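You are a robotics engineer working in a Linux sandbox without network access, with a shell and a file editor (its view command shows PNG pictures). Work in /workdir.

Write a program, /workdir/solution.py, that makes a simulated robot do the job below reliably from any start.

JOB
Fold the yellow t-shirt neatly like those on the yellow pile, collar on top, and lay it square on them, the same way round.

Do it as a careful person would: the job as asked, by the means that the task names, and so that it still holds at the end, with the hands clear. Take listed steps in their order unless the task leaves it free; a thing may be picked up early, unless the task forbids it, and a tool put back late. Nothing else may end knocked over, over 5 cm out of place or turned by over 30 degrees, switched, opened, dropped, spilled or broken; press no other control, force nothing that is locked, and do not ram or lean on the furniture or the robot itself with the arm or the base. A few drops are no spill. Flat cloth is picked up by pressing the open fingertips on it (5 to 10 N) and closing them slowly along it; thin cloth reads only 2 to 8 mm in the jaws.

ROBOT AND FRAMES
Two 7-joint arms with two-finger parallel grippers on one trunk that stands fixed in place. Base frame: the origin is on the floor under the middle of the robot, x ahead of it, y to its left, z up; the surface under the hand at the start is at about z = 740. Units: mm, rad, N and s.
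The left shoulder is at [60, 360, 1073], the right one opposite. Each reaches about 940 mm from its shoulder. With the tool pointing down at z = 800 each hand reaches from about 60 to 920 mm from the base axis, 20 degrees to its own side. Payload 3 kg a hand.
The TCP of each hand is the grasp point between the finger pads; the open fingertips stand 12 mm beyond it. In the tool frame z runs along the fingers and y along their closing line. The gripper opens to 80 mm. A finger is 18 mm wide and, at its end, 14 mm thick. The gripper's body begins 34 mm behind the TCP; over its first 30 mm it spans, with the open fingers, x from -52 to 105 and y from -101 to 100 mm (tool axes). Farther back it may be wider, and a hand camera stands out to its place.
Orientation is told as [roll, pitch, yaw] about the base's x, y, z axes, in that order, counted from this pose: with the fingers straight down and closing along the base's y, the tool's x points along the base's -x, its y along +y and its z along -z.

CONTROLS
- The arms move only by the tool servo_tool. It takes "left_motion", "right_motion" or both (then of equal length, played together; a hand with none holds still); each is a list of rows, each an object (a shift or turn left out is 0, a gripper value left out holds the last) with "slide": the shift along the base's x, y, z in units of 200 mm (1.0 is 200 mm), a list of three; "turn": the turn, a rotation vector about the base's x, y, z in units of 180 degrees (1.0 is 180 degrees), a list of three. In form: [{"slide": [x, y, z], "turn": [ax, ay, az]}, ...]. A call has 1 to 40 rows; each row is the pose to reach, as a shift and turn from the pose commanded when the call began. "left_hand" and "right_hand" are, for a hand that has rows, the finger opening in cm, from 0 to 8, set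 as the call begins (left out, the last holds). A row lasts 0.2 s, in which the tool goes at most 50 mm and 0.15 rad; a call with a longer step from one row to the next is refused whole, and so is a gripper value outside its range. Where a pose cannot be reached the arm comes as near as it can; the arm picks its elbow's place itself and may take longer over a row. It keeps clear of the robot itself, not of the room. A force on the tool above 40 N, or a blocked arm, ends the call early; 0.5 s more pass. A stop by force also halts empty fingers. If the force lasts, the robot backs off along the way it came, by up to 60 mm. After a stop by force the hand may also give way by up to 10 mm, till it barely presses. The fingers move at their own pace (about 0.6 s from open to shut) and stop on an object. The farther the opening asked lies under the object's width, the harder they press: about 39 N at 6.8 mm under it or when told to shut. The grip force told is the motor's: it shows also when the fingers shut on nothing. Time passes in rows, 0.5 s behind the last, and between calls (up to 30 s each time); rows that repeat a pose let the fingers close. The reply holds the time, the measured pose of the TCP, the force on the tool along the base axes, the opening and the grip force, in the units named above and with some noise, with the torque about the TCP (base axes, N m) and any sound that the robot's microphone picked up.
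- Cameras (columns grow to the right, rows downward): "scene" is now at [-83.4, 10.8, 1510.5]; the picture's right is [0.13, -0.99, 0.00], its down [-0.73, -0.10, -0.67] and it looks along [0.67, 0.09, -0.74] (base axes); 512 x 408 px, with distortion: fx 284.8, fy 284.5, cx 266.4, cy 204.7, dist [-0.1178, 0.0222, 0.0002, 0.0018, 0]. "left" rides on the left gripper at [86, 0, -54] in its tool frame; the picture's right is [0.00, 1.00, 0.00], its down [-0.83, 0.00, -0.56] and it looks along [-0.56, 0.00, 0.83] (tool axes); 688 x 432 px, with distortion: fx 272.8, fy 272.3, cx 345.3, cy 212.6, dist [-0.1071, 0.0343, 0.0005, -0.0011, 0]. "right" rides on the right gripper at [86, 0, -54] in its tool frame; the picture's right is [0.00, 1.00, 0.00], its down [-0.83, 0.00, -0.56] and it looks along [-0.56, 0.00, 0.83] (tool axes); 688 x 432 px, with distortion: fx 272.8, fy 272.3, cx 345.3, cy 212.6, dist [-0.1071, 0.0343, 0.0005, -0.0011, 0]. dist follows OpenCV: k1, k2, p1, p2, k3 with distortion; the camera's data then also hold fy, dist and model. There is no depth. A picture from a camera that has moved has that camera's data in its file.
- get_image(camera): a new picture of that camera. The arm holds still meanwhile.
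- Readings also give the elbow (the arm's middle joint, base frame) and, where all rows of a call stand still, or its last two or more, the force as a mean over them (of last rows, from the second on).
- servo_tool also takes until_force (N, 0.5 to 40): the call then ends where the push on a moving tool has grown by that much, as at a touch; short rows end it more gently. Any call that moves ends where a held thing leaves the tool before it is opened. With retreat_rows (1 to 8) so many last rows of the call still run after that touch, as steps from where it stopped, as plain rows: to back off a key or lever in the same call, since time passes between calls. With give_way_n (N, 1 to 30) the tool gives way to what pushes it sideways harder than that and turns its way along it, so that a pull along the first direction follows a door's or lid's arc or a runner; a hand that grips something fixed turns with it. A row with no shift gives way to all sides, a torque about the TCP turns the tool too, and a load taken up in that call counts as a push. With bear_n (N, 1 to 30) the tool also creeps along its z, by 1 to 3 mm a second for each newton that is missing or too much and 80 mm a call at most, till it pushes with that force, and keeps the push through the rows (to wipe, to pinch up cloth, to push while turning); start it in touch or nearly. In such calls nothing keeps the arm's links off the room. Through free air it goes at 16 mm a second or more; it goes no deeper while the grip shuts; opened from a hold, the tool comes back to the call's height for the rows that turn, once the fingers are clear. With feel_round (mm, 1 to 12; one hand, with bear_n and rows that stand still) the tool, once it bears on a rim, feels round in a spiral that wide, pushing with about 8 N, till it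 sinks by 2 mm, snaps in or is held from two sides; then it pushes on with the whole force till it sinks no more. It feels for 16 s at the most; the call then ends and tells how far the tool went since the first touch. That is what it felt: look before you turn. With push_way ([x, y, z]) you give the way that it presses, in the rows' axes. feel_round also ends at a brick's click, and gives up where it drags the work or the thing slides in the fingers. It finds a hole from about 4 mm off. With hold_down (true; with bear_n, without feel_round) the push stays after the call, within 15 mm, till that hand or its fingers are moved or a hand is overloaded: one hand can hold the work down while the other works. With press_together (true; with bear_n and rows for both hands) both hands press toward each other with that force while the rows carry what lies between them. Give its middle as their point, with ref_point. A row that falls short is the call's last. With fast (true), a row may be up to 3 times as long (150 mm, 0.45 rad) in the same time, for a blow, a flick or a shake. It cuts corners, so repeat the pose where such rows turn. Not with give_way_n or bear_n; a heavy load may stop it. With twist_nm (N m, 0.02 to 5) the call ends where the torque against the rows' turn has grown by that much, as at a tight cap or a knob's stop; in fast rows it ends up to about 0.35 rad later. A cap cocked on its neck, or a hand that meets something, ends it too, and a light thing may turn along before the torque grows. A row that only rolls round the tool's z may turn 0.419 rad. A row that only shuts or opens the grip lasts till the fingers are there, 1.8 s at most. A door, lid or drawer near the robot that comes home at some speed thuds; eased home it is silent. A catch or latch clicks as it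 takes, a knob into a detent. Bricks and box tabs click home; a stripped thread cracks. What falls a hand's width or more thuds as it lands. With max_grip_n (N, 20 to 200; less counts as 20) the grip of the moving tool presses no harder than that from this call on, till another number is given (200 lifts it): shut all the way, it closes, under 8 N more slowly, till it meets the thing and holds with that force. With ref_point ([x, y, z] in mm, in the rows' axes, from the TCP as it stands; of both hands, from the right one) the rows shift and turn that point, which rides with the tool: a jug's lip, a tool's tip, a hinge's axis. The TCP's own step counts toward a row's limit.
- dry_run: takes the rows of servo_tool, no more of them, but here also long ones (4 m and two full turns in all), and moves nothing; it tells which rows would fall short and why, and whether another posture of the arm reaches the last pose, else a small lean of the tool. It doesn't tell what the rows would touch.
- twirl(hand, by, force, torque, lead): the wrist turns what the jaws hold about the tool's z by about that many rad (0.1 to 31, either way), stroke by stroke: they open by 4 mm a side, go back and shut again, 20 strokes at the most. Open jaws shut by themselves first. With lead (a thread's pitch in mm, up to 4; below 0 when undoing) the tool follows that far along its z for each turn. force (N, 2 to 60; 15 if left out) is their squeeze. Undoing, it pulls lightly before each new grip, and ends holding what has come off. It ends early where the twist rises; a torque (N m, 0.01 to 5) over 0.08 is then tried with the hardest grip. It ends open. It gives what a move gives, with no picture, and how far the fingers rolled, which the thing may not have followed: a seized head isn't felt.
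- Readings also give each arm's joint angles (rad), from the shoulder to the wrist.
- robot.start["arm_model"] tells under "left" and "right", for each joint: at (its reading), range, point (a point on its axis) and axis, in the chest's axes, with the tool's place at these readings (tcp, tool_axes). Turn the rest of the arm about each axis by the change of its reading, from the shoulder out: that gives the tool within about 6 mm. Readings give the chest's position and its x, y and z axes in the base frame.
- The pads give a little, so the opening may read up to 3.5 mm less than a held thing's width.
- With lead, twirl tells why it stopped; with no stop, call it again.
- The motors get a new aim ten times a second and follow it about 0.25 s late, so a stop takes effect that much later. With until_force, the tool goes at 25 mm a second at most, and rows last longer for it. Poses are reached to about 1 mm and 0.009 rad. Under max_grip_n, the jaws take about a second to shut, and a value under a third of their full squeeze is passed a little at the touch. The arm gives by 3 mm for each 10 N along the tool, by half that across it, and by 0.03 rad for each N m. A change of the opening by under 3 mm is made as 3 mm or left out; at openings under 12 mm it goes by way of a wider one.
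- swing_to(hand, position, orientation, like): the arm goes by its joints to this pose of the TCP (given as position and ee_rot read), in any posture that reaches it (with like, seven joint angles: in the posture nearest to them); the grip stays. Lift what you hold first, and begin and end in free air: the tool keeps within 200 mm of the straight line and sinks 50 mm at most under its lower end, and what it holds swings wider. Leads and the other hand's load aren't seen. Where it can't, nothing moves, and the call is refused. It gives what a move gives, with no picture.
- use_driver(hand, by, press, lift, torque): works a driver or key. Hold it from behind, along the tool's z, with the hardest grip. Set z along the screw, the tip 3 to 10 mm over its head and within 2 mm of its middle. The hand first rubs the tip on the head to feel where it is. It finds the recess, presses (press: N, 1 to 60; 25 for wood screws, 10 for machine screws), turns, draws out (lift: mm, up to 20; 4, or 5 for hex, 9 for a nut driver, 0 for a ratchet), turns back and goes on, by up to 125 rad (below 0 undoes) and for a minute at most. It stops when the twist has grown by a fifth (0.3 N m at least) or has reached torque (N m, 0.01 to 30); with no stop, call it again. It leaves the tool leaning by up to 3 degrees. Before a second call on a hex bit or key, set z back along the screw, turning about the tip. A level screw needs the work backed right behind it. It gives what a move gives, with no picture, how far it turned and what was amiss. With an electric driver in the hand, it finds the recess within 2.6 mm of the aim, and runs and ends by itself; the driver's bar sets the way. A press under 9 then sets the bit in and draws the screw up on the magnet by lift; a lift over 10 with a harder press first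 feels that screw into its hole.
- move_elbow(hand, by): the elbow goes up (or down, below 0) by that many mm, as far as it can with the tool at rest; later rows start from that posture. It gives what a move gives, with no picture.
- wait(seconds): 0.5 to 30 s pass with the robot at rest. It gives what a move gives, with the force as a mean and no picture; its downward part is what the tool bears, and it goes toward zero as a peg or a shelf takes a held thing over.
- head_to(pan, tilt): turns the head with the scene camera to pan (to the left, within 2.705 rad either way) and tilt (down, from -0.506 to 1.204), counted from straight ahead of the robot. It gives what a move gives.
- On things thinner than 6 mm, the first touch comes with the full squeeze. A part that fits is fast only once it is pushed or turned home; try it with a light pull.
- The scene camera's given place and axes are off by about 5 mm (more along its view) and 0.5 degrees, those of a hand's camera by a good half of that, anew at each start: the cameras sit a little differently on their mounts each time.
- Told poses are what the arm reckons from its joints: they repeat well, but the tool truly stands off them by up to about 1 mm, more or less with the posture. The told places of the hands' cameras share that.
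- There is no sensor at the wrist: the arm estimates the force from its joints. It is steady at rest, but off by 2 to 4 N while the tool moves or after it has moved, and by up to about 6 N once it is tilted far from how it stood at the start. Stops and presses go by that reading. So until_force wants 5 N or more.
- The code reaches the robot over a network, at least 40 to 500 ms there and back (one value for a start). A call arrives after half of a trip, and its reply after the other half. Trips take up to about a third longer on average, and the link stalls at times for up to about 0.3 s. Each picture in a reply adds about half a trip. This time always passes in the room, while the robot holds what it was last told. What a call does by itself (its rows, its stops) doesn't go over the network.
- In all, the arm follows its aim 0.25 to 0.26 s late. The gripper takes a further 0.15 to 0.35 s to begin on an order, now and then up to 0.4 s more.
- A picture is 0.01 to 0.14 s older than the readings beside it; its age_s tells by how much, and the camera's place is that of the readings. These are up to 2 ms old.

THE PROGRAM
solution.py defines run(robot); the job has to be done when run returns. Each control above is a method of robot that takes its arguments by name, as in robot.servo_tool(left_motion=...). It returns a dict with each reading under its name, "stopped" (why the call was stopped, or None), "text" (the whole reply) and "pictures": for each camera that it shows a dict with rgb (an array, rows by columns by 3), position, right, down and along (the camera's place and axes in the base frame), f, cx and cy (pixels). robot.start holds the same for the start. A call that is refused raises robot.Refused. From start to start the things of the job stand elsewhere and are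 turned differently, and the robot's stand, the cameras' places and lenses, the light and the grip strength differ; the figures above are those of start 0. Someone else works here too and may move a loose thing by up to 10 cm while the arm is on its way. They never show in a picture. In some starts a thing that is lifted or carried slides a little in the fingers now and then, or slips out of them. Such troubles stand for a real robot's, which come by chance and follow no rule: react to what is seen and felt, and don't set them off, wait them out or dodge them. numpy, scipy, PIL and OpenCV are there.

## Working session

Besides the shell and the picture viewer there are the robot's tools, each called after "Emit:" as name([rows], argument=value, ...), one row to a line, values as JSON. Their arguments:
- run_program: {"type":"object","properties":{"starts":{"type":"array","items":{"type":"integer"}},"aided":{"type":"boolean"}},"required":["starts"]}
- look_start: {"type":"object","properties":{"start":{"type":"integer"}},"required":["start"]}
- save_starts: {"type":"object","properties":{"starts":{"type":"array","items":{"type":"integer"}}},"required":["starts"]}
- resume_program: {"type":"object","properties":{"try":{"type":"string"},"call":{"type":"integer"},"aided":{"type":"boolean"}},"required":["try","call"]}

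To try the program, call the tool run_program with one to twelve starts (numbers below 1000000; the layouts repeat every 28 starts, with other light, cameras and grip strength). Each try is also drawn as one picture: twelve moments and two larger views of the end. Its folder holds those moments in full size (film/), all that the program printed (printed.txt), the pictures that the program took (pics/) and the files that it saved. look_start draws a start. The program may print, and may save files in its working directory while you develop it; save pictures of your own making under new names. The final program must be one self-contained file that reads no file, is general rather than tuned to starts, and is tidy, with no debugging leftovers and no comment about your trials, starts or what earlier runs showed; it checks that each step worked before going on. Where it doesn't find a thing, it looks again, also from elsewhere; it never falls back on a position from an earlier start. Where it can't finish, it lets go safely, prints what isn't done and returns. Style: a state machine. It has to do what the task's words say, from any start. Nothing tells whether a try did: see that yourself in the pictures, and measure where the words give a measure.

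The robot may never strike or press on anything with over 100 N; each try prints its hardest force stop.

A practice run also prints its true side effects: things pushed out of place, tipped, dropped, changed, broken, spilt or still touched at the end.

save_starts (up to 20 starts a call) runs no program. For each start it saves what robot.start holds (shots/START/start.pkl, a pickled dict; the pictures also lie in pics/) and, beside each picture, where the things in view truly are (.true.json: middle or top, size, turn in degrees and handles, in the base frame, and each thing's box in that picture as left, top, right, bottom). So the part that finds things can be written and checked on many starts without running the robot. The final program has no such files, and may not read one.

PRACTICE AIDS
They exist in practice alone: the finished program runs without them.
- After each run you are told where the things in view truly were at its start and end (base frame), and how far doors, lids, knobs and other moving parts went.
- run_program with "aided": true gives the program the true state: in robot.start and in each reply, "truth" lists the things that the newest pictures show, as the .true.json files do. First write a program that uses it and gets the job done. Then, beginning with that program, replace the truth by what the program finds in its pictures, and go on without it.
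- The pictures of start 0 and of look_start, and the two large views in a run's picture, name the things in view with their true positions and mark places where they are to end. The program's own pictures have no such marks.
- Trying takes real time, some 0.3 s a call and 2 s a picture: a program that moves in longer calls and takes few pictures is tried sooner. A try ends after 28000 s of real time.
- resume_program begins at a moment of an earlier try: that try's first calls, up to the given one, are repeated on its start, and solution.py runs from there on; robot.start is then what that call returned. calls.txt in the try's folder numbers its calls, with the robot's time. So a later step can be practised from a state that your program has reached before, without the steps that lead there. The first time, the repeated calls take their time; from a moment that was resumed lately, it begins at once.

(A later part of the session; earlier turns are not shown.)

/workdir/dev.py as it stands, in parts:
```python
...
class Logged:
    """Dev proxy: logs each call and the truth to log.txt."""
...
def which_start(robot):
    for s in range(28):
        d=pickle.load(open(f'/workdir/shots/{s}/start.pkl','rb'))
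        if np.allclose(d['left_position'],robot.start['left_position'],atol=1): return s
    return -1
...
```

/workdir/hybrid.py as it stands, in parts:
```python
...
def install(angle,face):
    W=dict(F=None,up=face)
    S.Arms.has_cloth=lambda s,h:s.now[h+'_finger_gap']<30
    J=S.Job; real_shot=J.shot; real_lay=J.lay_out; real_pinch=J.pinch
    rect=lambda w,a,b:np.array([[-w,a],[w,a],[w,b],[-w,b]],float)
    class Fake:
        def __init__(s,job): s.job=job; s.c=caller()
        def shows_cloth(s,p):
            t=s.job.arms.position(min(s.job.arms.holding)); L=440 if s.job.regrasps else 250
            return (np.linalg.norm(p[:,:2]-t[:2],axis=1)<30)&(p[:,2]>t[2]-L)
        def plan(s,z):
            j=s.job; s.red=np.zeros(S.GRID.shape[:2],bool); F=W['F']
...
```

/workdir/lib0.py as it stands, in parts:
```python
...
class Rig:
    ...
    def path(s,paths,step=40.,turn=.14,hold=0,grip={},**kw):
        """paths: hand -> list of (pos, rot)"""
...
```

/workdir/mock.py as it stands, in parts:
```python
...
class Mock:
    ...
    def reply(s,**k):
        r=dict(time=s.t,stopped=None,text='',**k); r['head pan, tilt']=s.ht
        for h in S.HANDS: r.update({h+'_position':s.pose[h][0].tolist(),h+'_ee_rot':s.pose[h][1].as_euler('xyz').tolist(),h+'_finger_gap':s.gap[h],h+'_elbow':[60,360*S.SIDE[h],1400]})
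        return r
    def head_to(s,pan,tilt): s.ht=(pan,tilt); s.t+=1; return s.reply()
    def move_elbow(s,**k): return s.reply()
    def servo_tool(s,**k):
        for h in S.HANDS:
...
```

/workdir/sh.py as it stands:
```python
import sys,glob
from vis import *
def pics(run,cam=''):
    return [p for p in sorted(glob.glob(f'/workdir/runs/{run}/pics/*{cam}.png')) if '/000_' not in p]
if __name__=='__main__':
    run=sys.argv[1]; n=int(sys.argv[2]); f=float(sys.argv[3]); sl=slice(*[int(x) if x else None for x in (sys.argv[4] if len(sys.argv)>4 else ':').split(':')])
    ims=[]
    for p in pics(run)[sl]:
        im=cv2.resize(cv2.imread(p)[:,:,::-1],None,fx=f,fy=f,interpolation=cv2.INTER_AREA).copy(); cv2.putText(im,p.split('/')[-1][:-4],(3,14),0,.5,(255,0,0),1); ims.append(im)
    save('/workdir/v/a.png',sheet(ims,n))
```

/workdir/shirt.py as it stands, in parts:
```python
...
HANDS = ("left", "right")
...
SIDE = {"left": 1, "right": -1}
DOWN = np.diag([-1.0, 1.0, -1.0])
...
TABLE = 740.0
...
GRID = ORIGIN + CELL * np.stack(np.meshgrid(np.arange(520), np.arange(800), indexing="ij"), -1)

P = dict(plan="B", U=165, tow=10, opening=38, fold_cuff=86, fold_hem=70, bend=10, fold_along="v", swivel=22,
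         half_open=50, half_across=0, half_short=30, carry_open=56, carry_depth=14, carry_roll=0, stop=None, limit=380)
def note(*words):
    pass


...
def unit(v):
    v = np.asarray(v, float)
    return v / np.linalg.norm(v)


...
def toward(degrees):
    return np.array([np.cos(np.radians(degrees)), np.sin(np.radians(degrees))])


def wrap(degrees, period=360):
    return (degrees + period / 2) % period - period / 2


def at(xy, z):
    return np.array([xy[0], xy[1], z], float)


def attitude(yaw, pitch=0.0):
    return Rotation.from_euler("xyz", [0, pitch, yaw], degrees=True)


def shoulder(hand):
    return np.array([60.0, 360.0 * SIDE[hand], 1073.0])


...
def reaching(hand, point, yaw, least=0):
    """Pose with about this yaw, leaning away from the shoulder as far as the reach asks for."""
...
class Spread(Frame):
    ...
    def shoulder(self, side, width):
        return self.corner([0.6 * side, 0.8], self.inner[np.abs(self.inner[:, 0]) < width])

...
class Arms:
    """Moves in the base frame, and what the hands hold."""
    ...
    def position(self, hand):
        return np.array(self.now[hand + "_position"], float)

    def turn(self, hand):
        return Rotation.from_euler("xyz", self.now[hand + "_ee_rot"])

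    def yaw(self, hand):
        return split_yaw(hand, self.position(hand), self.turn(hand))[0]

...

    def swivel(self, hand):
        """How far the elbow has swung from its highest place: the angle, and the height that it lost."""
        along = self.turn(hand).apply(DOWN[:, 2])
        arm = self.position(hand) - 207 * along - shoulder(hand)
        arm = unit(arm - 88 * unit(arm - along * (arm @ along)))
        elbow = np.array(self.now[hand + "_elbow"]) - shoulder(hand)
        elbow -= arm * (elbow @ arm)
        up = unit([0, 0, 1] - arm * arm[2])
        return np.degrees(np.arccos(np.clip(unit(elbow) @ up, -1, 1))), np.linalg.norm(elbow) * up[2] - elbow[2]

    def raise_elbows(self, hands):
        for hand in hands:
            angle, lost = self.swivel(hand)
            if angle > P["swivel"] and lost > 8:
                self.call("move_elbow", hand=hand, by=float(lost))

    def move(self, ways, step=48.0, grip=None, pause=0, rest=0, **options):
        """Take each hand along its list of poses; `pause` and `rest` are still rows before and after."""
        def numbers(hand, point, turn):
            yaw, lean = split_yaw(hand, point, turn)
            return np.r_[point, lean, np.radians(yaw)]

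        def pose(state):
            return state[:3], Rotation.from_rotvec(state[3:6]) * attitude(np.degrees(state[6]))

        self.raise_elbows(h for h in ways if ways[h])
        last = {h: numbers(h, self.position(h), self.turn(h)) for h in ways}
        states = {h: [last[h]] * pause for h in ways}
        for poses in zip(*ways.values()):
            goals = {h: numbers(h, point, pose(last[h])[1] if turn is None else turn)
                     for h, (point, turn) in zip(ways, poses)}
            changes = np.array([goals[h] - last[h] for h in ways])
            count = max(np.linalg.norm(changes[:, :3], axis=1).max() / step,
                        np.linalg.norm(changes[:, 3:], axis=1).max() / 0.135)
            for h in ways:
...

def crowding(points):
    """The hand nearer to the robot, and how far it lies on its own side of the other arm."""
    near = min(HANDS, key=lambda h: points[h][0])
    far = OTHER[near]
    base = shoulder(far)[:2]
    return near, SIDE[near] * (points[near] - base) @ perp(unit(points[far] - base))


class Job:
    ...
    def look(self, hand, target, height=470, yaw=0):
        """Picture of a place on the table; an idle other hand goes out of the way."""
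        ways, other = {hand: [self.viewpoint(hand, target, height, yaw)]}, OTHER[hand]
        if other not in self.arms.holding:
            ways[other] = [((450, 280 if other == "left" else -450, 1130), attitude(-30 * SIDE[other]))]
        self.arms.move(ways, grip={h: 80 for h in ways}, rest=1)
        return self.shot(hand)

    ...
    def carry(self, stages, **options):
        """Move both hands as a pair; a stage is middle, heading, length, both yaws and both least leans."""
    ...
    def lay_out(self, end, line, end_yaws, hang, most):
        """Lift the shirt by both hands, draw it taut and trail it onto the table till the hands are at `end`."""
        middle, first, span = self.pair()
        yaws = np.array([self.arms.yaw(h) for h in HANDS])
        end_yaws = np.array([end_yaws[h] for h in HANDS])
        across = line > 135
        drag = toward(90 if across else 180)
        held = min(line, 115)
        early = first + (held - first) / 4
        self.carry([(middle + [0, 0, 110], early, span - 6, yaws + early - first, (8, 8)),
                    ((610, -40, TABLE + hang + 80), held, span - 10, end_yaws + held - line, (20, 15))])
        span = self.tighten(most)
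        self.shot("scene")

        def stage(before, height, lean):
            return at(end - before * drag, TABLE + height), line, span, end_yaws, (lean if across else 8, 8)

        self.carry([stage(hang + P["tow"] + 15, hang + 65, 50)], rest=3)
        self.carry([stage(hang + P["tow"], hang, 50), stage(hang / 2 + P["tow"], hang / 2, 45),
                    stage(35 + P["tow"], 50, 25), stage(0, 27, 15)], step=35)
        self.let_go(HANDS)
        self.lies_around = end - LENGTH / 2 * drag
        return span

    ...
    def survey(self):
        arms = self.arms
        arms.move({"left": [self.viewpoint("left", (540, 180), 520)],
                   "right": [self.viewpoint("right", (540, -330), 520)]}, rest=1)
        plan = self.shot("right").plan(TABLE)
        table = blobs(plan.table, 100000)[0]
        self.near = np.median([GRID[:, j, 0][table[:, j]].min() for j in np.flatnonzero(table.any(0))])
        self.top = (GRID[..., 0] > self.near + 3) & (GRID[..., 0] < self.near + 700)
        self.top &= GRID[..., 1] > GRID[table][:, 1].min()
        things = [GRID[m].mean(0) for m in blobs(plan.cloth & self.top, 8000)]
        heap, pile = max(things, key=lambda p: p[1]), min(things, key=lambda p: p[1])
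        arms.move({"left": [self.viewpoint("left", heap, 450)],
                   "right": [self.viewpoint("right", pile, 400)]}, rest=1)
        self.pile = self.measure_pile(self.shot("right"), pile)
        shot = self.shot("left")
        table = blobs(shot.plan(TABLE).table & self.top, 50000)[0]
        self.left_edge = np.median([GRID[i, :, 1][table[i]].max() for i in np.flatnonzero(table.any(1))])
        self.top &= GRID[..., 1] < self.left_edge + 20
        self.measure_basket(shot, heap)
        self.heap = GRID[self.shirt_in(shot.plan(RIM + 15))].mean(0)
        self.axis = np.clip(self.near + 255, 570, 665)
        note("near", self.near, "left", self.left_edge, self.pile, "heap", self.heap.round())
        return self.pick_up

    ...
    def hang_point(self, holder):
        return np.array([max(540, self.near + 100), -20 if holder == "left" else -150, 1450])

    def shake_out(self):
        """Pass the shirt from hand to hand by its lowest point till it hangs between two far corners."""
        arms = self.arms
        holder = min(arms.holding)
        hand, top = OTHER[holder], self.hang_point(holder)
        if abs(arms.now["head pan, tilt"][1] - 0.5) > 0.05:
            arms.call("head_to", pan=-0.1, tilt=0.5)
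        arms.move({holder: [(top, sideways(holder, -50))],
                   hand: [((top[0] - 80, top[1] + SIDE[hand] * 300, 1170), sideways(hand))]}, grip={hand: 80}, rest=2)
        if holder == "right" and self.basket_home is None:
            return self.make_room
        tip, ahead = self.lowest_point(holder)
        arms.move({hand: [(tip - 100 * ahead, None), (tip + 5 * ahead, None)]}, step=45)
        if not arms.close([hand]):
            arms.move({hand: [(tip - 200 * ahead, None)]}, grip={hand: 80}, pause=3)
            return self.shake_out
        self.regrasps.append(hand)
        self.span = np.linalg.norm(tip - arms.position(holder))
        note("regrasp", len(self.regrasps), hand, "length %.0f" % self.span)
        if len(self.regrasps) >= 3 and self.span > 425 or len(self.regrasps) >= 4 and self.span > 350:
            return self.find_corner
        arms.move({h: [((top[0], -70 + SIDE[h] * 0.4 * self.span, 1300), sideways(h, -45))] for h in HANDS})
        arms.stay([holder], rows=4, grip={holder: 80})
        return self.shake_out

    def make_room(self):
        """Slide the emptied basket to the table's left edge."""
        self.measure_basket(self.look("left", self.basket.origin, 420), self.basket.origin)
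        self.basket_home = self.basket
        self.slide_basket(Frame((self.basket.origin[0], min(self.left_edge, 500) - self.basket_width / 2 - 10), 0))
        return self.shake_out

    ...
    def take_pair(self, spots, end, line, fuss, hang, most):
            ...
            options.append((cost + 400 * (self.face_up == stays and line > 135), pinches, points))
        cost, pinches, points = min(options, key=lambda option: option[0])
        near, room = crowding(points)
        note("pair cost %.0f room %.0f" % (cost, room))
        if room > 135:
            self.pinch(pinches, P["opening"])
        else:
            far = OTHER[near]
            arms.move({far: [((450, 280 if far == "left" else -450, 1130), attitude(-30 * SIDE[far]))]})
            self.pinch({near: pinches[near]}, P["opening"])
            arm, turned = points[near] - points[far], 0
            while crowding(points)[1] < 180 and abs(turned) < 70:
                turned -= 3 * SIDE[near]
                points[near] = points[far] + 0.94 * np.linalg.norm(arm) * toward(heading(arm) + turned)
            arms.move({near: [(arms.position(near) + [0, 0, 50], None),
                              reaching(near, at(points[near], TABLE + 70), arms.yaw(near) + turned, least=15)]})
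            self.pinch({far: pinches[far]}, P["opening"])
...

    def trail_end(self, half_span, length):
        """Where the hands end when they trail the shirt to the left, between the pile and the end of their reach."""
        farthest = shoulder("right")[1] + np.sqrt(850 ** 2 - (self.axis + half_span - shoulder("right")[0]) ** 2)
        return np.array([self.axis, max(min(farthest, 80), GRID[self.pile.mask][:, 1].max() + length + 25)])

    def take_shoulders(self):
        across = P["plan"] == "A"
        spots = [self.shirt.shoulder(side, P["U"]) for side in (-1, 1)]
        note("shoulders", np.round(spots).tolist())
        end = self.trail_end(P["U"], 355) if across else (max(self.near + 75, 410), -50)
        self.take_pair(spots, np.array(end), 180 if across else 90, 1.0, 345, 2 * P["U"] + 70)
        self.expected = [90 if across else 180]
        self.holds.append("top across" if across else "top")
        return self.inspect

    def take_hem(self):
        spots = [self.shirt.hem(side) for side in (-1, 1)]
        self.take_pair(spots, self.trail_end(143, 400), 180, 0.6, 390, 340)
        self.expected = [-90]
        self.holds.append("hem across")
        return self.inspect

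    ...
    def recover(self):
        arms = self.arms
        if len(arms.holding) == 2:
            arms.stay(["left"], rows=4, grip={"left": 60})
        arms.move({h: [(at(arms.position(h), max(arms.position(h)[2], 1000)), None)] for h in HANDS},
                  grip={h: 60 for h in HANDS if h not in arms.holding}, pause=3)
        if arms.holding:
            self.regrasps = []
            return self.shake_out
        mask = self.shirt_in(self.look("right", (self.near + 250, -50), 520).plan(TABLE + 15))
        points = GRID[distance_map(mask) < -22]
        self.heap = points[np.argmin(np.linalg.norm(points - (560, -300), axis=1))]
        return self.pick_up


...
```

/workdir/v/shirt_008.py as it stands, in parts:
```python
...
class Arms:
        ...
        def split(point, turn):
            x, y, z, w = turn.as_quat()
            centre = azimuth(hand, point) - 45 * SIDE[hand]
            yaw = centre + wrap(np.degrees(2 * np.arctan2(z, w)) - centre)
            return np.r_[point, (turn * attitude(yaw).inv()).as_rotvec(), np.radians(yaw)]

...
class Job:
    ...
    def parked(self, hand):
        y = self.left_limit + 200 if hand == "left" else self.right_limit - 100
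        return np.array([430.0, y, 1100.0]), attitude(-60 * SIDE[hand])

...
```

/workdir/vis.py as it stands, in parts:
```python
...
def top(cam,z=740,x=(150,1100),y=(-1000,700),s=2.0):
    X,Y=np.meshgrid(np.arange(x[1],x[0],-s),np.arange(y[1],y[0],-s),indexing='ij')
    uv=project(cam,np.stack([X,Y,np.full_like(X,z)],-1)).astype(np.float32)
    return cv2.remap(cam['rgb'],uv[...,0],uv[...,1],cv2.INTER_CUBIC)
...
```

```bash
cd /workdir; for d in runs/009_*; do echo "== $d"; python3 - $d <<'E'
import sys,re
st=None;prev=None;n=0
for l in open(sys.argv[1]+'/log.txt'):
    if l.startswith('# STATE'): st=l.split()[2]
    if l.startswith('# CRASH') or l.startswith('  File') or 'Error' in l[:30]: print(l[:150].rstrip())
    if l.startswith('['):
        if 'move_elbow' in l: n+=1
        if ('STOP' in l and 'until' not in l) or 'SHORT' in l:
            m=re.match(r'\[(\d+)\].*?L(\(.*?\)).*?F(\(.*?\)) R(\(.*?\)).*?F(\(.*?\)) E (\S+ \S+)',l)
            tail=l[l.index('STOP') if 'STOP' in l else l.index('SHORT'):][:110].rstrip()
            print(st,m[1],'L',m[2],'R',m[4],'E',m[6],tail)
print('elbow moves',n)
E
done 2>&1 | cut -c1-230
```

```text
== runs/009_start0
find_corner 47 L (643,-104,752) R (444,-246,795) E (340,208,1143) (210,-321,1360) STOP stopped in row 1 (left hand): the force on the tool passed its limit at 40 N (the readings are from after
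find_corner 81 L (444,146,795) R (633,-54,753) E (218,292,1351) (335,-279,1229) STOP stopped in row 1 (right hand): the force on the tool passed its limit at 40 N (the readings are from afte
find_corner 113 L (643,-105,752) R (444,-248,795) E (307,162,1153) (215,-337,1359) STOP stopped in row 1 (left hand): the force on the tool passed its limit at 40 N (the readings are from after
find_corner 145 L (444,148,795) R (632,-53,753) E (202,263,1351) (319,-245,1235) STOP stopped in row 1 (right hand): the force on the tool passed its limit at 40 N (the readings are from afte
shake_out 154 L (477,119,1190) R (538,-150,1418) E (24,483,1374) (49,-360,1399) STOP stopped in row 6 (left hand): the arm was blocked (forearm on something outside); the commanded pose is n
elbow moves 2
== runs/009_start13
shake_out 37 L (462,148,1170) R (539,-152,1445) E (-20,424,1383) (56,-348,1399) STOP stopped in row 6 (left hand): the arm was blocked; the commanded pose is now the measured one
shake_out 51 L (474,141,1191) R (540,-164,1425) E (-14,426,1384) (51,-361,1399) STOP stopped in row 5 (left hand): the arm was blocked (forearm on something outside); the commanded pose is n
shake_out 53 L (463,149,1172) R (539,-153,1447) E (-17,434,1382) (57,-360,1400) STOP stopped in row 3 (left hand): the arm was blocked (forearm on something outside); the commanded pose is n
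shake_out 67 L (485,134,1209) R (540,-173,1407) E (-2,436,1385) (46,-375,1399) STOP stopped in row 5 (left hand): the arm was blocked (forearm on something outside); the commanded pose is n
shake_out 69 L (481,134,1200) R (540,-170,1412) E (-6,427,1386) (48,-374,1399) STOP stopped in row 2 (left hand): the arm was blocked (forearm on something outside); the commanded pose is n
elbow moves 1
== runs/009_start14
find_corner 47 L (599,-107,752) R (400,-246,795) E (330,208,1177) (197,-328,1368) STOP stopped in row 1 (left hand): the force on the tool passed its limit at 40 N (the readings are from after
take_shoulders 88 L (393,91,752) R (702,174,754) E (282,326,1310) (331,-177,1070) STOP stopped in row 1 (left hand): the force on the tool passed its limit at 40 N (the readings are from after
pick_up 92 L (485,82,1062) R (526,-50,1192) E (93,322,1396) (156,-303,1380) SHORT time: 228.7 left_position: [485.3, 82.5, 1062.4] left_ee_rot: [-0.002, 0.005, -0.316] left_wrist_force:
pick_up 95 L (485,82,1062) R (526,-51,1193) E (93,322,1396) (156,-303,1380) SHORT time: 234.9 left_position: [485.4, 81.8, 1061.6] left_ee_rot: [0.004, 0.0, -0.312] left_wrist_force: [2.
pick_up 98 L (485,82,1062) R (526,-50,1192) E (93,322,1396) (156,-303,1380) SHORT time: 241.2 left_position: [485.2, 82.1, 1061.9] left_ee_rot: [0.003, 0.002, -0.316] left_wrist_force: [
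elbow moves 1
== runs/009_start16
find_corner 47 L (693,-105,751) R (494,-245,795) E (336,186,1083) (233,-328,1348) STOP stopped in row 1 (left hand): the force on the tool passed its limit at 40 N (the readings are from after
find_corner 78 L (494,146,795) R (682,-55,753) E (248,311,1336) (328,-227,1204) STOP stopped in row 4 (right hand): the force on the tool passed its limit at 40 N (the readings are from afte
find_corner 110 L (693,-105,751) R (494,-247,795) E (331,178,1088) (227,-307,1348) STOP stopped in row 1 (left hand): the force on the tool passed its limit at 40 N (the readings are from after
take_shoulders 152 L (809,171,751) R (499,92,753) E (375,288,1123) (256,-167,1250) STOP stopped in row 1 (right hand): the force on the tool passed its limit at 40 N (the readings are from afte
pick_up 155 L (540,-6,1033) R (632,-50,1192) E (177,295,1371) (249,-262,1321) SHORT time: 331.6 left_position: [540.3, -5.7, 1032.9] left_ee_rot: [-0.044, -0.064, -0.225] left_wrist_force:
elbow moves 1
== runs/009_start19
elbow moves 2
== runs/009_start21
take_shoulders 57 L (396,-193,752) R (449,-450,1130) E (276,166,1224) (-10,-323,1390) STOP stopped in row 1 (left hand): the force on the tool passed its limit at 40 N (the readings are from after
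pick_up 61 L (496,74,1066) R (528,-50,1192) E (99,333,1396) (167,-317,1379) SHORT time: 153.1 left_position: [496.5, 73.6, 1066.3] left_ee_rot: [-0.046, -0.072, -0.324] left_wrist_force:
pick_up 64 L (496,75,1067) R (528,-50,1192) E (99,333,1396) (167,-317,1379) SHORT time: 160.8 left_position: [496.3, 75.4, 1067.4] left_ee_rot: [-0.042, -0.061, -0.33] left_wrist_force:
pick_up 67 L (497,73,1066) R (528,-50,1192) E (101,331,1396) (167,-317,1379) SHORT time: 168.0 left_position: [496.6, 73.3, 1065.9] left_ee_rot: [-0.04, -0.063, -0.327] left_wrist_force:
pick_up 70 L (496,73,1066) R (528,-51,1192) E (99,332,1396) (166,-317,1379) SHORT time: 174.7 left_position: [496.4, 72.8, 1066.4] left_ee_rot: [-0.042, -0.068, -0.325] left_wrist_force:
elbow moves 1
== runs/009_start22
find_corner 47 L (598,-105,753) R (400,-247,795) E (314,188,1185) (195,-326,1368) STOP stopped in row 4 (left hand): the force on the tool passed its limit at 40 N (the readings are from after
take_shoulders 89 L (684,172,753) R (374,92,753) E (339,298,1232) (273,-216,1274) STOP stopped in row 1 (left hand): the force on the tool passed its limit at 40 N (the readings are from after
pick_up 92 L (483,91,1064) R (435,-51,1192) E (85,322,1396) (71,-315,1396) SHORT time: 224.3 left_position: [482.6, 90.9, 1064.2] left_ee_rot: [0.0, 0.003, -0.325] left_wrist_force: [-2
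pick_up 95 L (482,90,1064) R (435,-51,1192) E (86,323,1396) (71,-315,1396) SHORT time: 231.2 left_position: [482.5, 89.8, 1063.8] left_ee_rot: [0.0, 0.002, -0.323] left_wrist_force: [-0
pick_up 98 L (482,90,1065) R (434,-50,1192) E (85,323,1397) (69,-315,1396) SHORT time: 237.7 left_position: [481.9, 90.0, 1064.7] left_ee_rot: [0.0, 0.0, -0.321] left_wrist_force: [-1.7
elbow moves 2
== runs/009_start26
take_hem 69 L (516,-283,1196) R (795,-342,1197) E (196,216,1333) (294,-381,1299) SHORT time: 161.3 left_position: [516.5, -283.4, 1196.4] left_ee_rot: [-0.702, -0.182, 0.4] left_wrist_force:
find_corner 102 L (444,146,795) R (631,-54,753) E (217,289,1350) (350,-317,1216) STOP stopped in row 1 (right hand): the force on the tool passed its limit at 40 N (the readings are from afte
take_shoulders 144 L (788,107,753) R (788,-210,753) E (354,226,1117) (379,-360,1144) STOP stopped in row 1 (right hand): the force on the tool passed its limit at 40 N (the readings are from afte
recover 146 L (788,108,753) R (788,-210,753) E (354,226,1117) (375,-333,1154) STOP stopped in row 1 (left hand): the force on the tool passed its limit at 40 N (the readings are from after
pick_up 149 L (509,9,1031) R (582,-50,1192) E (148,285,1378) (209,-292,1356) SHORT time: 342.6 left_position: [509.4, 9.0, 1030.9] left_ee_rot: [0.0, 0.002, -0.218] left_wrist_force: [1.7
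elbow moves 3
== runs/009_start3
find_corner 47 L (598,-106,752) R (399,-246,796) E (338,220,1171) (197,-331,1368) STOP stopped in row 1 (left hand): the force on the tool passed its limit at 40 N (the readings are from after
recover 49 L (598,-106,752) R (399,-246,796) E (317,192,1183) (197,-331,1368) STOP stopped in row 1 (left hand): the force on the tool passed its limit at 40 N (the readings are from after
find_corner 81 L (400,146,795) R (589,-54,753) E (200,289,1359) (296,-232,1259) STOP stopped in row 1 (right hand): the force on the tool passed its limit at 40 N (the readings are from afte
shake_out 90 L (461,149,1170) R (539,-149,1449) E (-19,434,1381) (60,-371,1399) STOP stopped in row 7 (left hand): the arm was blocked (forearm on something outside); the commanded pose is n
shake_out 104 L (482,135,1205) R (539,-172,1411) E (-4,436,1384) (49,-387,1398) STOP stopped in row 5 (left hand): the arm was blocked (forearm on something outside); the commanded pose is n
elbow moves 1
== runs/009_start6
take_shoulders 57 L (713,108,754) R (714,-210,752) E (340,253,1202) (344,-299,1222) STOP stopped in row 1 (right hand): the force on the tool passed its limit at 40 N (the readings are from afte
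pick_up 60 L (511,92,1066) R (486,-51,1193) E (103,330,1395) (123,-317,1390) SHORT time: 132.5 left_position: [511.1, 91.8, 1066.5] left_ee_rot: [-0.032, -0.059, -0.337] left_wrist_force:
pick_up 63 L (511,92,1066) R (485,-52,1192) E (102,330,1395) (121,-318,1391) SHORT time: 137.8 left_position: [511.2, 92.0, 1066.4] left_ee_rot: [-0.044, -0.061, -0.334] left_wrist_force:
pick_up 66 L (512,92,1067) R (485,-52,1192) E (103,330,1395) (122,-318,1391) SHORT time: 143.1 left_position: [511.5, 91.9, 1067.3] left_ee_rot: [-0.038, -0.06, -0.339] left_wrist_force:
pick_up 69 L (511,91,1067) R (485,-52,1192) E (102,330,1395) (122,-317,1391) SHORT time: 148.5 left_position: [511.3, 91.3, 1066.6] left_ee_rot: [-0.04, -0.065, -0.337] left_wrist_force:
elbow moves 1
== runs/009_start7
take_shoulders 57 L (712,108,752) R (711,-210,753) E (355,294,1196) (344,-302,1223) STOP stopped in row 1 (right hand): the force on the tool passed its limit at 40 N (the readings are from afte
pick_up 60 L (451,282,1129) R (430,-48,1191) E (-5,423,1387) (77,-329,1398) STOP stopped in row 1 (left hand): the arm was blocked (forearm on something outside); the commanded pose is n
pick_up 63 L (450,282,1127) R (430,-49,1192) E (-4,424,1387) (77,-329,1398) STOP stopped in row 1 (left hand): the arm was blocked (forearm on something outside); the commanded pose is n
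pick_up 66 L (450,282,1129) R (430,-50,1192) E (-3,428,1386) (77,-329,1398) STOP stopped in row 1 (left hand): the arm was blocked (forearm on something outside); the commanded pose is n
pick_up 69 L (449,280,1129) R (430,-49,1192) E (-5,424,1387) (77,-329,1398) STOP stopped in row 1 (left hand): the arm was blocked (forearm on something outside); the commanded pose is n
elbow moves 1
== runs/009_start9
find_corner 47 L (643,-106,753) R (443,-246,795) E (334,198,1145) (210,-320,1360) STOP stopped in row 1 (left hand): the force on the tool passed its limit at 40 N (the readings are from after
take_shoulders 90 L (449,-193,753) R (450,-450,1131) E (300,178,1200) (-17,-352,1390) STOP stopped in row 1 (left hand): the force on the tool passed its limit at 40 N (the readings are from after
pick_up 94 L (511,0,1041) R (582,-50,1192) E (150,296,1380) (214,-301,1355) SHORT time: 201.3 left_position: [510.7, 0.3, 1041.2] left_ee_rot: [-0.035, -0.04, -0.252] left_wrist_force: [
pick_up 97 L (510,0,1041) R (582,-50,1192) E (149,295,1381) (213,-302,1355) SHORT time: 207.3 left_position: [510.1, 0.0, 1041.0] left_ee_rot: [-0.03, -0.044, -0.25] left_wrist_force: [1
pick_up 100 L (510,-0,1041) R (582,-51,1192) E (150,295,1380) (213,-302,1355) SHORT time: 213.3 left_position: [510.3, -0.2, 1040.7] left_ee_rot: [-0.028, -0.042, -0.251] left_wrist_force:
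elbow moves 2
```

```bash
cd /workdir; cat > sw.py <<'E'
import sys,re,numpy as np,kin
A={h:kin.Arm(h) for h in('left','right')}
def swivel(h,q):
    p,R,P,J=A[h].fk(q); s,e,w=P[0],P[3],P[5]; n=(w-s)/np.linalg.norm(w-s); up=np.array([0,0,1])-n*n[2]; up/=np.linalg.norm(up)
    out=np.cross(up,n)*(1 if h=='left' else -1); return np.degrees(np.arctan2((e-s)@out,(e-s)@up)),np.linalg.norm(w-s),e
if __name__=='__main__':
  st=None
  for l in open(f'runs/{sys.argv[1]}/log.txt'):
    if l.startswith('# STATE'): print('\n'+l.split()[2],end=': ')
    m=re.match(r'\[(\d+)\].* Q (\S+) (\S+)',l)
    if m and 'get_image' not in l and 'bear_n' not in l:
        r=[swivel(h,np.array(eval(m[i+2]))) for i,h in enumerate(A)]
        print(f"{m[1]}{'E' if 'move_elbow' in l else ''}[{r[0][0]:.0f} d{r[0][1]:.0f} y{r[0][2][1]:.0f}|{r[1][0]:.0f}]",end=' ')
E
python3 sw.py 009_start19; echo; python3 sw.py 009_start13 | head -12; echo; grep -E '^\[(45|46|47)\]' runs/009_start14/log.txt | cut -c1-420;  grep -E '^\[(68|69)\]' runs/009_start26/log.txt | cut -c1-900; grep -E '^\[(5[5-9]|6[0-3])\]' runs/009_start19/log.txt | cut -c1-230
```

```text
survey: 1[-5 d510 y345|3] 3[5 d649 y314|-10] 
pick_up: 6[5 d600 y296|-10] 7[5 d598 y296|-10] 
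shake_out: 8[5 d598 y296|-10] 9[-3 d630 y324|9] 10[-3 d630 y324|6] 11[-3 d630 y324|-3] 12[-3 d630 y324|-3] 13[-5 d537 y333|-4] 14[-5 d537 y333|-4] 
shake_out: 15[-0 d337 y374|-2] 
make_room: 16[6 d628 y310|-2] 18[8 d645 y243|-2] 19[8 d645 y243|-2] 20[7 d558 y358|-2] 21[6 d551 y359|-2] 22[3 d588 y359|-2] 
shake_out: 24[-4 d337 y354|-2] 25[-4 d349 y342|-2] 26[9 d530 y265|-2] 27[9 d530 y265|-2] 28[-5 d518 y343|-1] 29[-5 d518 y343|-1] 
shake_out: 30[-3 d628 y325|10] 31[-3 d628 y325|4] 32[-3 d628 y325|0] 33[-3 d628 y325|0] 34[-6 d520 y341|2] 35[-6 d520 y341|2] 
shake_out: 36[-1 d337 y373|0] 37[-2 d349 y351|0] 38[6 d528 y256|0] 39[6 d528 y256|0] 
find_corner: 40[1 d523 y326|0] 41[1 d305 y291|-0] 42[1 d305 y291|-0] 43[-3 d293 y328|-0] 44[6 d578 y285|-0] 45[23 d637 y222|-0] 48E[12 d637 y190|-0] 49[-0 d551 y326|-2] 50[-0 d532 y340|-2] 51[1 d695 y285|8] 52[-0 d318 y249|-3] 53[-0 d296 y317|-4] 
inspect: 54[2 d406 y384|4] 
take_shoulders: 55[2 d406 y384|1] 56[3 d365 y262|0] 59[-4 d299 y287|0] 60[-5 d299 y285|19] 63[-8 d479 y319|2] 64[-9 d458 y322|2] 65[12 d567 y240|9] 66[-2 d395 y257|11] 67[5 d346 y322|10] 
inspect: 68[-14 d409 y308|-1] 
fold_side: 69[15 d406 y294|-3] 72[25 d602 y314|-6] 73E[8 d596 y257|-6] 74[8 d588 y270|-5] 75[-5 d409 y353|-2] 
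fold_side: 76[6 d699 y243|-10] 79[13 d537 y280|-6] 80[11 d525 y297|-5] 81[-10 d406 y328|-2] 
fold_in_half: 82[-10 d406 y328|-3] 85[-10 d406 y328|-2] 86[-10 d406 y328|-3] 87[-10 d409 y328|-9] 
stack: 88[-10 d409 y328|-19] 90[-10 d409 y328|-11] 93[-10 d409 y328|-10] 94[-10 d409 y328|-8] 95[-10 d409 y328|-8] 96[-10 d409 y328|-6] 97[-10 d409 y328|-18] 
return_basket: 99[4 d588 y362|18] 101[9 d560 y365|18] 102[8 d558 y366|18] 103[9 d642 y252|18] 104[10 d633 y268|18] 105[9 d652 y289|18] 

survey: 1[-4 d510 y348|6] 3[-4 d479 y340|2] 
pick_up: 6[0 d424 y316|2] 7[0 d424 y316|2] 
shake_out: 8[0 d424 y316|2] 9[-1 d630 y329|37] 10E[-1 d630 y329|6] 11[-1 d630 y329|2] 12[-1 d630 y329|-5] 13[-1 d630 y329|-5] 14[-2 d535 y347|-7] 15[-2 d535 y347|-7] 
shake_out: 16[9 d337 y423|-5] 
make_room: 17[-6 d471 y324|-5] 19[9 d438 y267|-5] 20[9 d438 y269|-5] 21[4 d371 y353|-5] 22[0 d359 y344|-5] 23[-7 d418 y330|-5] 
shake_out: 25[8 d337 y416|-5] 26[2 d349 y374|-5] 27[1 d525 y241|-5] 28[1 d525 y243|-5] 29[2 d515 y371|-4] 30[2 d515 y371|-4] 
shake_out: 31[-0 d630 y332|5] 32[-0 d630 y332|1] 33[-0 d630 y332|1] 34[-0 d630 y332|1] 35[2 d515 y371|-1] 36[2 d515 y371|-1] 
shake_out: 37[9 d340 y424|-4] 
recover: 38[9 d340 y424|-4] 
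shake_out: 39[10 d337 y427|-3] 40[5 d407 y412|-3] 41[1 d549 y282|-3] 42[1 d549 y284|-3] 43[-0 d532 y353|-4] 44[-0 d535 y353|-4] 
shake_out: 45[-0 d628 y333|9] 46[-0 d628 y333|4] 47[-0 d628 y333|0] 48[-0 d628 y333|0] 49[2 d515 y372|2] 50[2 d515 y372|2] 

[45] t=102.7 real=284  left_hand=3.6 L(598,-106,763) g36.0 F(2,1,-2) R(400,-246,795) g0.0 F(0,-1,1) E (328,211,1184) (197,-329,1368) Q 0.41,0.98,0.38,1.44,-0.39,0.81,-1.65 0.24,0.19,-0.03,2.87,-0.45,-0.02,-0.82
[46] t=104.3 real=287  bear_n=8 L(598,-106,752) g36.7 F(-4,4,12) R(400,-246,795) g0.0 F(-0,-2,2) E (330,208,1177) (197,-329,1368) Q 0.42,1.00,0.37,1.43,-0.40,0.79,-1.64 0.24,0.19,-0.03,2.87,-0.45,-0.02,-0.82
[47] t=105.7 real=288  bear_n=8 left_hand=0.0 L(599,-107,752) g5.4 F(1,-0,-4) R(400,-246,795) g0.0 F(0,-2,2) E (330,208,1177) (197,-328,1368) Q 0.42,1.00,0.36,1.43,-0.40,0.79,-1.64 0.24,0.19,-0.03,2.87,-0.45,-0.02,-0.82 STOP stopped in row 1 (left hand): the force on the tool passed its limit at 40 N (the readings are from after the stop); the commanded pose is now the measured one
[68] t=158.6 real=352  until_force=6 L(548,94,1205) g0.0 F(2,-3,-0) R(672,-174,1206) g0.0 F(-2,-1,0) E (64,347,1399) (170,-337,1380) Q 0.35,-0.23,0.13,2.08,0.05,0.93,-0.14 -0.09,0.10,0.40,1.68,-0.04,1.13,-1.68
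[69] t=161.3 real=356   L(516,-283,1196) g0.0 F(0,2,1) R(795,-342,1197) g0.0 F(-0,0,0) E (196,216,1333) (294,-381,1299) Q 0.68,0.41,0.32,1.50,-0.21,0.55,1.41 -0.23,0.56,0.41,1.02,-0.23,1.44,-2.85 SHORT time: 161.3 left_position: [516.5, -283.4, 1196.4] left_ee_rot: [-0.702, -0.182, 0.4] left_wrist_force: [0.0, 2.0, 0.9] left_ft_torque: [0.09, 0.23, -0.05] left_finger_gap: 0.0 left_grasp_force: 31.8 left_joint angles: [0.684, 0.405, 0.323, 1.496, -0.209, 0.545, 1.408] left_elbow: [196.0, 215.9, 133
[55] t=116.0 real=293   L(450,280,1130) g79.5 F(-1,-2,1) R(450,-450,1130) g79.9 F(2,2,3) E (-15,384,1390) (-17,-345,1390) Q 0.26,-0.50,-0.05,2.42,-0.02,1.23,-0.31 -0.21,-0.50,-0.02,2.42,0.00,1.22,-0.76
[56] t=119.0 real=295  left_hand=3.8 L(397,92,759) g38.4 F(-0,0,1) R(450,-450,1130) g79.9 F(-0,0,4) E (237,263,1330) (-17,-344,1390) Q 0.45,0.41,0.14,2.56,-0.52,0.17,1.35 -0.21,-0.50,-0.01,2.42,0.00,1.22,-0.75
[57] t=120.4 real=297  bear_n=8 L(398,92,753) g38.4 F(-2,-1,1) R(450,-450,1130) g79.9 F(0,0,4) E (241,259,1325) (-17,-344,1390) Q 0.46,0.43,0.12,2.55,-0.53,0.16,1.36 -0.21,-0.50,-0.01,2.42,0.00,1.22,-0.75
[58] t=121.8 real=299  bear_n=8 left_hand=0.0 L(398,92,752) g0.0 F(-2,0,6) R(450,-450,1130) g79.9 F(0,0,4) E (241,259,1325) (-17,-344,1390) Q 0.46,0.43,0.12,2.55,-0.53,0.16,1.36 -0.21,-0.50,-0.01,2.42,0.00,1.22,-0.75
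[59] t=123.5 real=301   L(406,159,809) g0.0 F(-2,-1,-1) R(450,-450,1130) g79.9 F(0,1,4) E (196,287,1361) (-17,-344,1390) Q 0.66,0.24,-0.31,2.77,-0.83,-0.15,1.25 -0.21,-0.50,-0.01,2.42,0.00,1.22,-0.75
[60] t=130.3 real=308  right_hand=3.8 L(406,159,808) g0.0 F(-3,-1,-1) R(705,172,759) g37.9 F(2,1,2) E (196,286,1360) (332,-179,1075) Q 0.66,0.25,-0.31,2.77,-0.83,-0.15,1.25 0.50,1.32,0.34,0.88,-0.42,0.67,-3.09
[61] t=131.8 real=310  bear_n=8 L(406,159,809) g0.0 F(-3,-1,-1) R(706,173,754) g37.9 F(3,-1,6) E (196,286,1360) (330,-177,1067) Q 0.66,0.24,-0.31,2.77,-0.83,-0.15,1.25 0.51,1.35,0.34,0.84,-0.42,0.68,-3.09
[62] t=133.2 real=312  bear_n=8 right_hand=0.0 L(406,159,809) g0.0 F(-3,-1,-1) R(706,173,754) g0.0 F(3,0,9) E (196,286,1360) (330,-177,1066) Q 0.66,0.24,-0.31,2.77,-0.83,-0.15,1.25 0.51,1.35,0.34,0.84,-0.42,0.68,-3.10
[63] t=136.7 real=316   L(549,92,1165) g0.0 F(-2,0,0) R(671,-172,1163) g0.0 F(-1,2,1) E (59,319,1397) (169,-333,1380) Q -0.05,-0.23,0.52,2.16,0.16,0.84,-0.74 0.07,0.10,0.24,1.78,-0.03,1.02,-2.22
```

View /workdir/runs/009_start19/film.png

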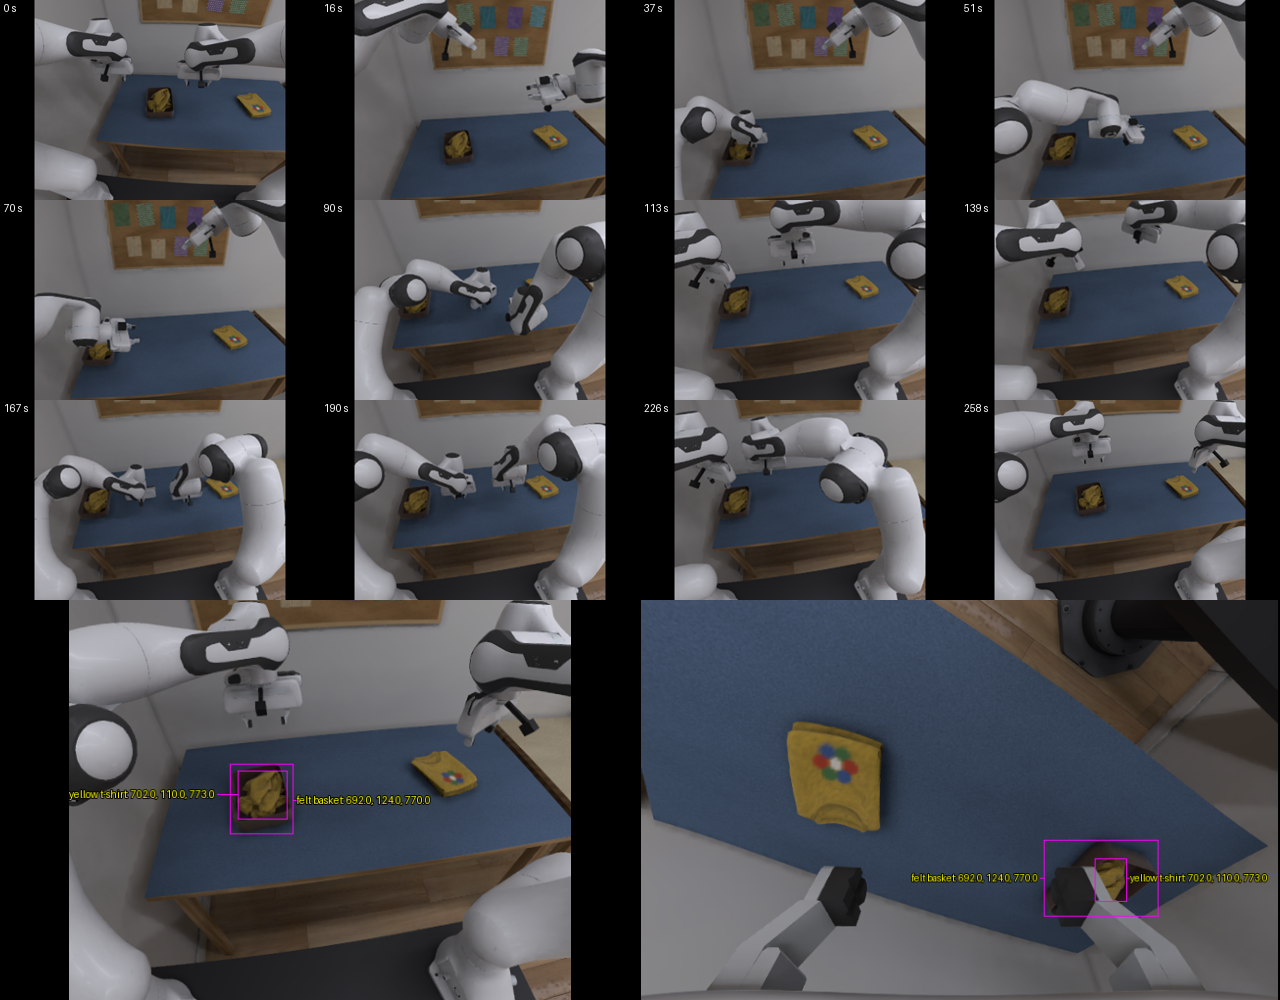

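```bash
cd /workdir; python3 - <<'E'
s=open('shirt.py').read()
a=s.index("    def swivel(self, hand):"); b=s.index("    def move(self, ways")
s=s[:a]+'''    def swivel(self, hand):
        """Line from the shoulder to the wrist, the elbow's angle outward about it, and the height that it lost."""
        along = self.turn(hand).apply(DOWN[:, 2])
        arm = self.position(hand) - 207 * along - shoulder(hand)
        arm = unit(arm - 88 * unit(arm - along * (arm @ along)))
        elbow = np.array(self.now[hand + "_elbow"]) - shoulder(hand)
        elbow -= arm * (elbow @ arm)
        up = unit([0, 0, 1] - arm * arm[2])
        angle = np.degrees(np.arctan2(SIDE[hand] * elbow @ np.cross(up, arm), elbow @ up))
        return arm, angle, np.linalg.norm(elbow) * up[2] - elbow[2]

    def mind_elbow(self, hand):
        """Keep the elbow high, and the left one turned away from the wall beside it."""
        arm, angle, lost = self.swivel(hand)
        free = self.position(hand)[2] > TABLE + 115 and len(self.holding) < 2
        if hand == "left" and free and angle > -4:
            joints = np.array(self.now["left_joint angles"])
            upper = Rotation.from_euler("ZYZ", joints[:3] * [-1, 1, -1])
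            swung = (Rotation.from_rotvec(arm * np.radians(angle + 20)) * upper).as_euler("ZYZ") * [-1, 1, -1]
            twin = wrap(swung * [1, -1, 1] + [np.pi, 0, np.pi], 2 * np.pi)
            joints[:3] = min(swung, twin, key=lambda option: np.abs(option).sum())
            try:
                self.call("swing_to", hand=hand, position=self.now["left_position"],
                          orientation=self.now["left_ee_rot"], like=joints.tolist())
                return
            except self.robot.Refused:
                note("swing refused")
        if not -40 < angle < (10 if hand == "left" else 30) and lost > 3:
            self.call("move_elbow", hand=hand, by=float(lost if angle > 0 else lost / 2))

'''+s[b:]
s=s.replace('''        self.raise_elbows(h for h in ways if ways[h])
''','''        for hand in ways:
            if ways[hand]:
                self.mind_elbow(hand)
''')
s=s.replace('''        drag = toward(90 if across else 180)
''','''        drag = toward(line - 90 if across else 180)
''')
s=s.replace('''        def stage(before, height, lean):
            return at(end - before * drag, TABLE + height), line, span, end_yaws, (lean if across else 8, 8)

        self.carry([stage(hang + P["tow"] + 15, hang + 65, 50)], rest=3)
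        self.carry([stage(hang + P["tow"], hang, 50), stage(hang / 2 + P["tow"], hang / 2, 45),
                    stage(35 + P["tow"], 50, 25), stage(0, 27, 15)], step=35)
''','''        def stage(before, height):
            duck = across * min(height / 300, 1)
            return (at(end - before * drag, TABLE + height), line, span, end_yaws - [P["duck_yaw"] * duck, 0],
                    (12 + (P["duck_lean"] - 12) * duck, P["far_lean"] if duck > 0.3 else 8))

        self.carry([stage(hang + P["tow"] + 10, hang + 45)], rest=3)
        self.carry([stage(hang + P["tow"], hang), stage(hang / 2 + P["tow"], hang / 2),
                    stage(35 + P["tow"], 50), stage(0, 27)], step=35)
''')
a=s.index("    def trail_end(self"); b=s.index("    def take_shoulders")
s=s[:a]+'''    def trail_end(self, half_span, length):
        """Where the hands end when they trail the shirt to the left, between the pile and the end of their reach."""
        slant = 336 * np.sin(np.radians(P["slant"]))
        x = np.clip(self.near + 245 + slant, 580, max(680, self.near + 194 + slant))
        far = np.array([x, 0]) - half_span * toward(180 - P["slant"]) - shoulder("right")[:2]
        farthest = np.sqrt(850 ** 2 - far[0] ** 2) - far[1]
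        return np.array([x, max(min(farthest, 120), GRID[self.pile.mask][:, 1].max() + length + 25)])

'''+s[b:]
s=s.replace('np.array(end), 180 if across else 90','np.array(end), 180 - P["slant"] if across else 90').replace('self.trail_end(143, 400), 180,','self.trail_end(143, 400), 180 - P["slant"],')
s=s.replace("        self.axis = np.clip(self.near + 255, 570, 665)\n","")
s=s.replace('swivel=22,','slant=10, duck_yaw=0, duck_lean=55, far_lean=8,')
s=s.replace('''        return np.array([max(540, self.near + 100), -20 if holder == "left" else -150, 1450])''','''        return np.array([560, -20, 1450] if holder == "left" else [590, -190, 1450])''')
s=s.replace("top[1] + SIDE[hand] * 300, 1170)","top[1] + SIDE[hand] * 280, 1170)").replace("((top[0] - 80, top[1]","((top[0] - 60, top[1]")
s=s.replace('''ways[other] = [((450, 280 if other == "left" else -450, 1130), attitude(-30 * SIDE[other]))]''','ways[other] = [parked(other)]')
s=s.replace('''arms.move({far: [((450, 280 if far == "left" else -450, 1130), attitude(-30 * SIDE[far]))]})''','arms.move({far: [parked(far)]})')
s=s.replace('''def crowding(points):''','''def parked(hand):
    return (520, 260 if hand == "left" else -450, 1130), attitude(-20 * SIDE[hand])


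def crowding(points):''')
s=s.replace('''        arms.move({h: [(at(arms.position(h), max(arms.position(h)[2], 1000)), None)] for h in HANDS},
                  grip={h: 60 for h in HANDS if h not in arms.holding}, pause=3)''','''        arms.move({h: [(arms.position(h) + [0, 0, 12], None)] for h in HANDS})
        arms.move({h: [reaching(h, at(arms.position(h), max(arms.position(h)[2], 1000)), arms.yaw(h), least=15)]
                   for h in HANDS}, grip={h: 60 for h in HANDS if h not in arms.holding}, pause=3)''')
open('shirt.py','w').write(s)
s=open('hybrid.py').read()
s=s.replace("    J=S.Job;","""    real_close=S.Arms.close
    def close(s,hands,**k):
        if k: s.move({h:[(s.position(h)+[0,0,5],None)] for h in hands})
        return real_close(s,hands)
    S.Arms.close=close
    J=S.Job;""")
open('hybrid.py','w').write(s)
s=open('mock.py').read()
s=s.replace("    def move_elbow(s,**k): return s.reply()","    def move_elbow(s,**k): return s.reply()\n    def swing_to(s,**k): return s.reply()").replace("h+'_elbow':[60,360*S.SIDE[h],1400]","h+'_elbow':[60,360*S.SIDE[h],1400],h+'_joint angles':[.1,.2,.1,2,0,1,0]")
open('mock.py','w').write(s)
E
python3 mock.py 16 105 1 B; python3 mock.py 0 -105 1 A
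cat > solution.py <<'E'
import sys,itertools,traceback
sys.path.insert(0,'/workdir')
import shirt as S,dev,numpy as np
ORDER=[16,0,19,6,13,26]
def run(robot):
    st=dev.which_start(robot); robot=dev.Logged(robot); S.note=lambda *a:robot.say('#',*a)
    j=S.Job(robot); j.survey(); j.make_room(); A=j.arms
    j.shot=lambda c:None; j.tighten=lambda most:282; j.let_go=lambda *a:A.move({h:[(A.position(h)+[0,0,110],None)] for h in S.HANDS})
    real=A.call; worst=[0]
    def call(tool,**k):
        p={h:A.position(h) for h in S.HANDS}; r=real(tool,**k)
        for h in S.HANDS:
            if h+'_motion' in k: worst[0]=max(worst[0],np.linalg.norm(p[h]+200*np.array(k[h+'_motion'][-1]['slide'])-A.position(h)))
        return r
    A.call=call
    for slant,dy,dl,fl in [(10,0,55,8),(10,45,60,8),(10,45,60,35),(0,45,60,8),(5,45,70,8),(5,0,70,8),(15,0,55,8),(0,60,70,30)]:
        S.P.update(slant=slant,duck_yaw=dy,duck_lean=dl,far_lean=fl); worst[0]=0; end=j.trail_end(143,400); A.holding=set()
        try:
            A.move({'left':[S.reaching('left',(560,90,1100),-75-slant,15)],'right':[S.reaching('right',(660,-170,1100),115,15)]})
            A.holding=set(S.HANDS); A.has_cloth=lambda h:True
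            j.lay_out(end,180-slant,{'left':-slant,'right':180-slant},390,340); res='ok'
        except S.Setback as e: res=str(e)[:60]
        robot.say('# RES',j.near,slant,dy,dl,fl,end.round(),'worst %.0f'%worst[0],res)
E
```

```text
===== ['16', '105', '1', 'B']
# pair cost 43 room 153
# pair cost 578 room 279
# pinch left [879.  93.] cost 86 yaw -195 pitch 30 end -115
# pinch right [ 879. -191.] cost 92 yaw 150 pitch 26 end 215
# pair cost 335 room 128
# pinch left [859. -41.] cost 310 yaw -210 pitch 30 end -40
   UNREACH ['move', 'pinch', 'pinch'] left 737 [859. -41. 759.] [  0.  30. 150.]
   UNREACH ['move', 'stay', 'pinch'] left 737 [859. -41. 759.] [  0.  30. 150.]
   UNREACH ['move', 'close', 'pinch'] left 735 [859. -41. 764.] [  0.  30. 150.]
   UNREACH ['move', 'stay', 'close'] left 735 [859. -41. 764.] [  0.  30. 150.]
   UNREACH ['move', 'carry', 'lay_out'] left 721 [855. -32. 790.] [  1.  31. 154.]
# pinch left [859. -41.] cost 315 yaw -195 pitch 30 end -195
   UNREACH ['move', 'pinch', 'pinch'] left 738 [859. -41. 759.] [ -0.  30. 165.]
   UNREACH ['move', 'stay', 'pinch'] left 738 [859. -41. 759.] [ -0.  30. 165.]
   UNREACH ['move', 'close', 'pinch'] left 737 [859. -41. 764.] [ -0.  30. 165.]
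   UNREACH ['move', 'stay', 'close'] left 737 [859. -41. 764.] [  0.  30. 165.]
   UNREACH ['move', 'swing_over', 'fold_side'] left 726 [858. -41. 768.] [  4.  36. 166.]
time 282.0
===== ['0', '-105', '1', 'A']
# pair cost 29 room 118
time 221.8
```

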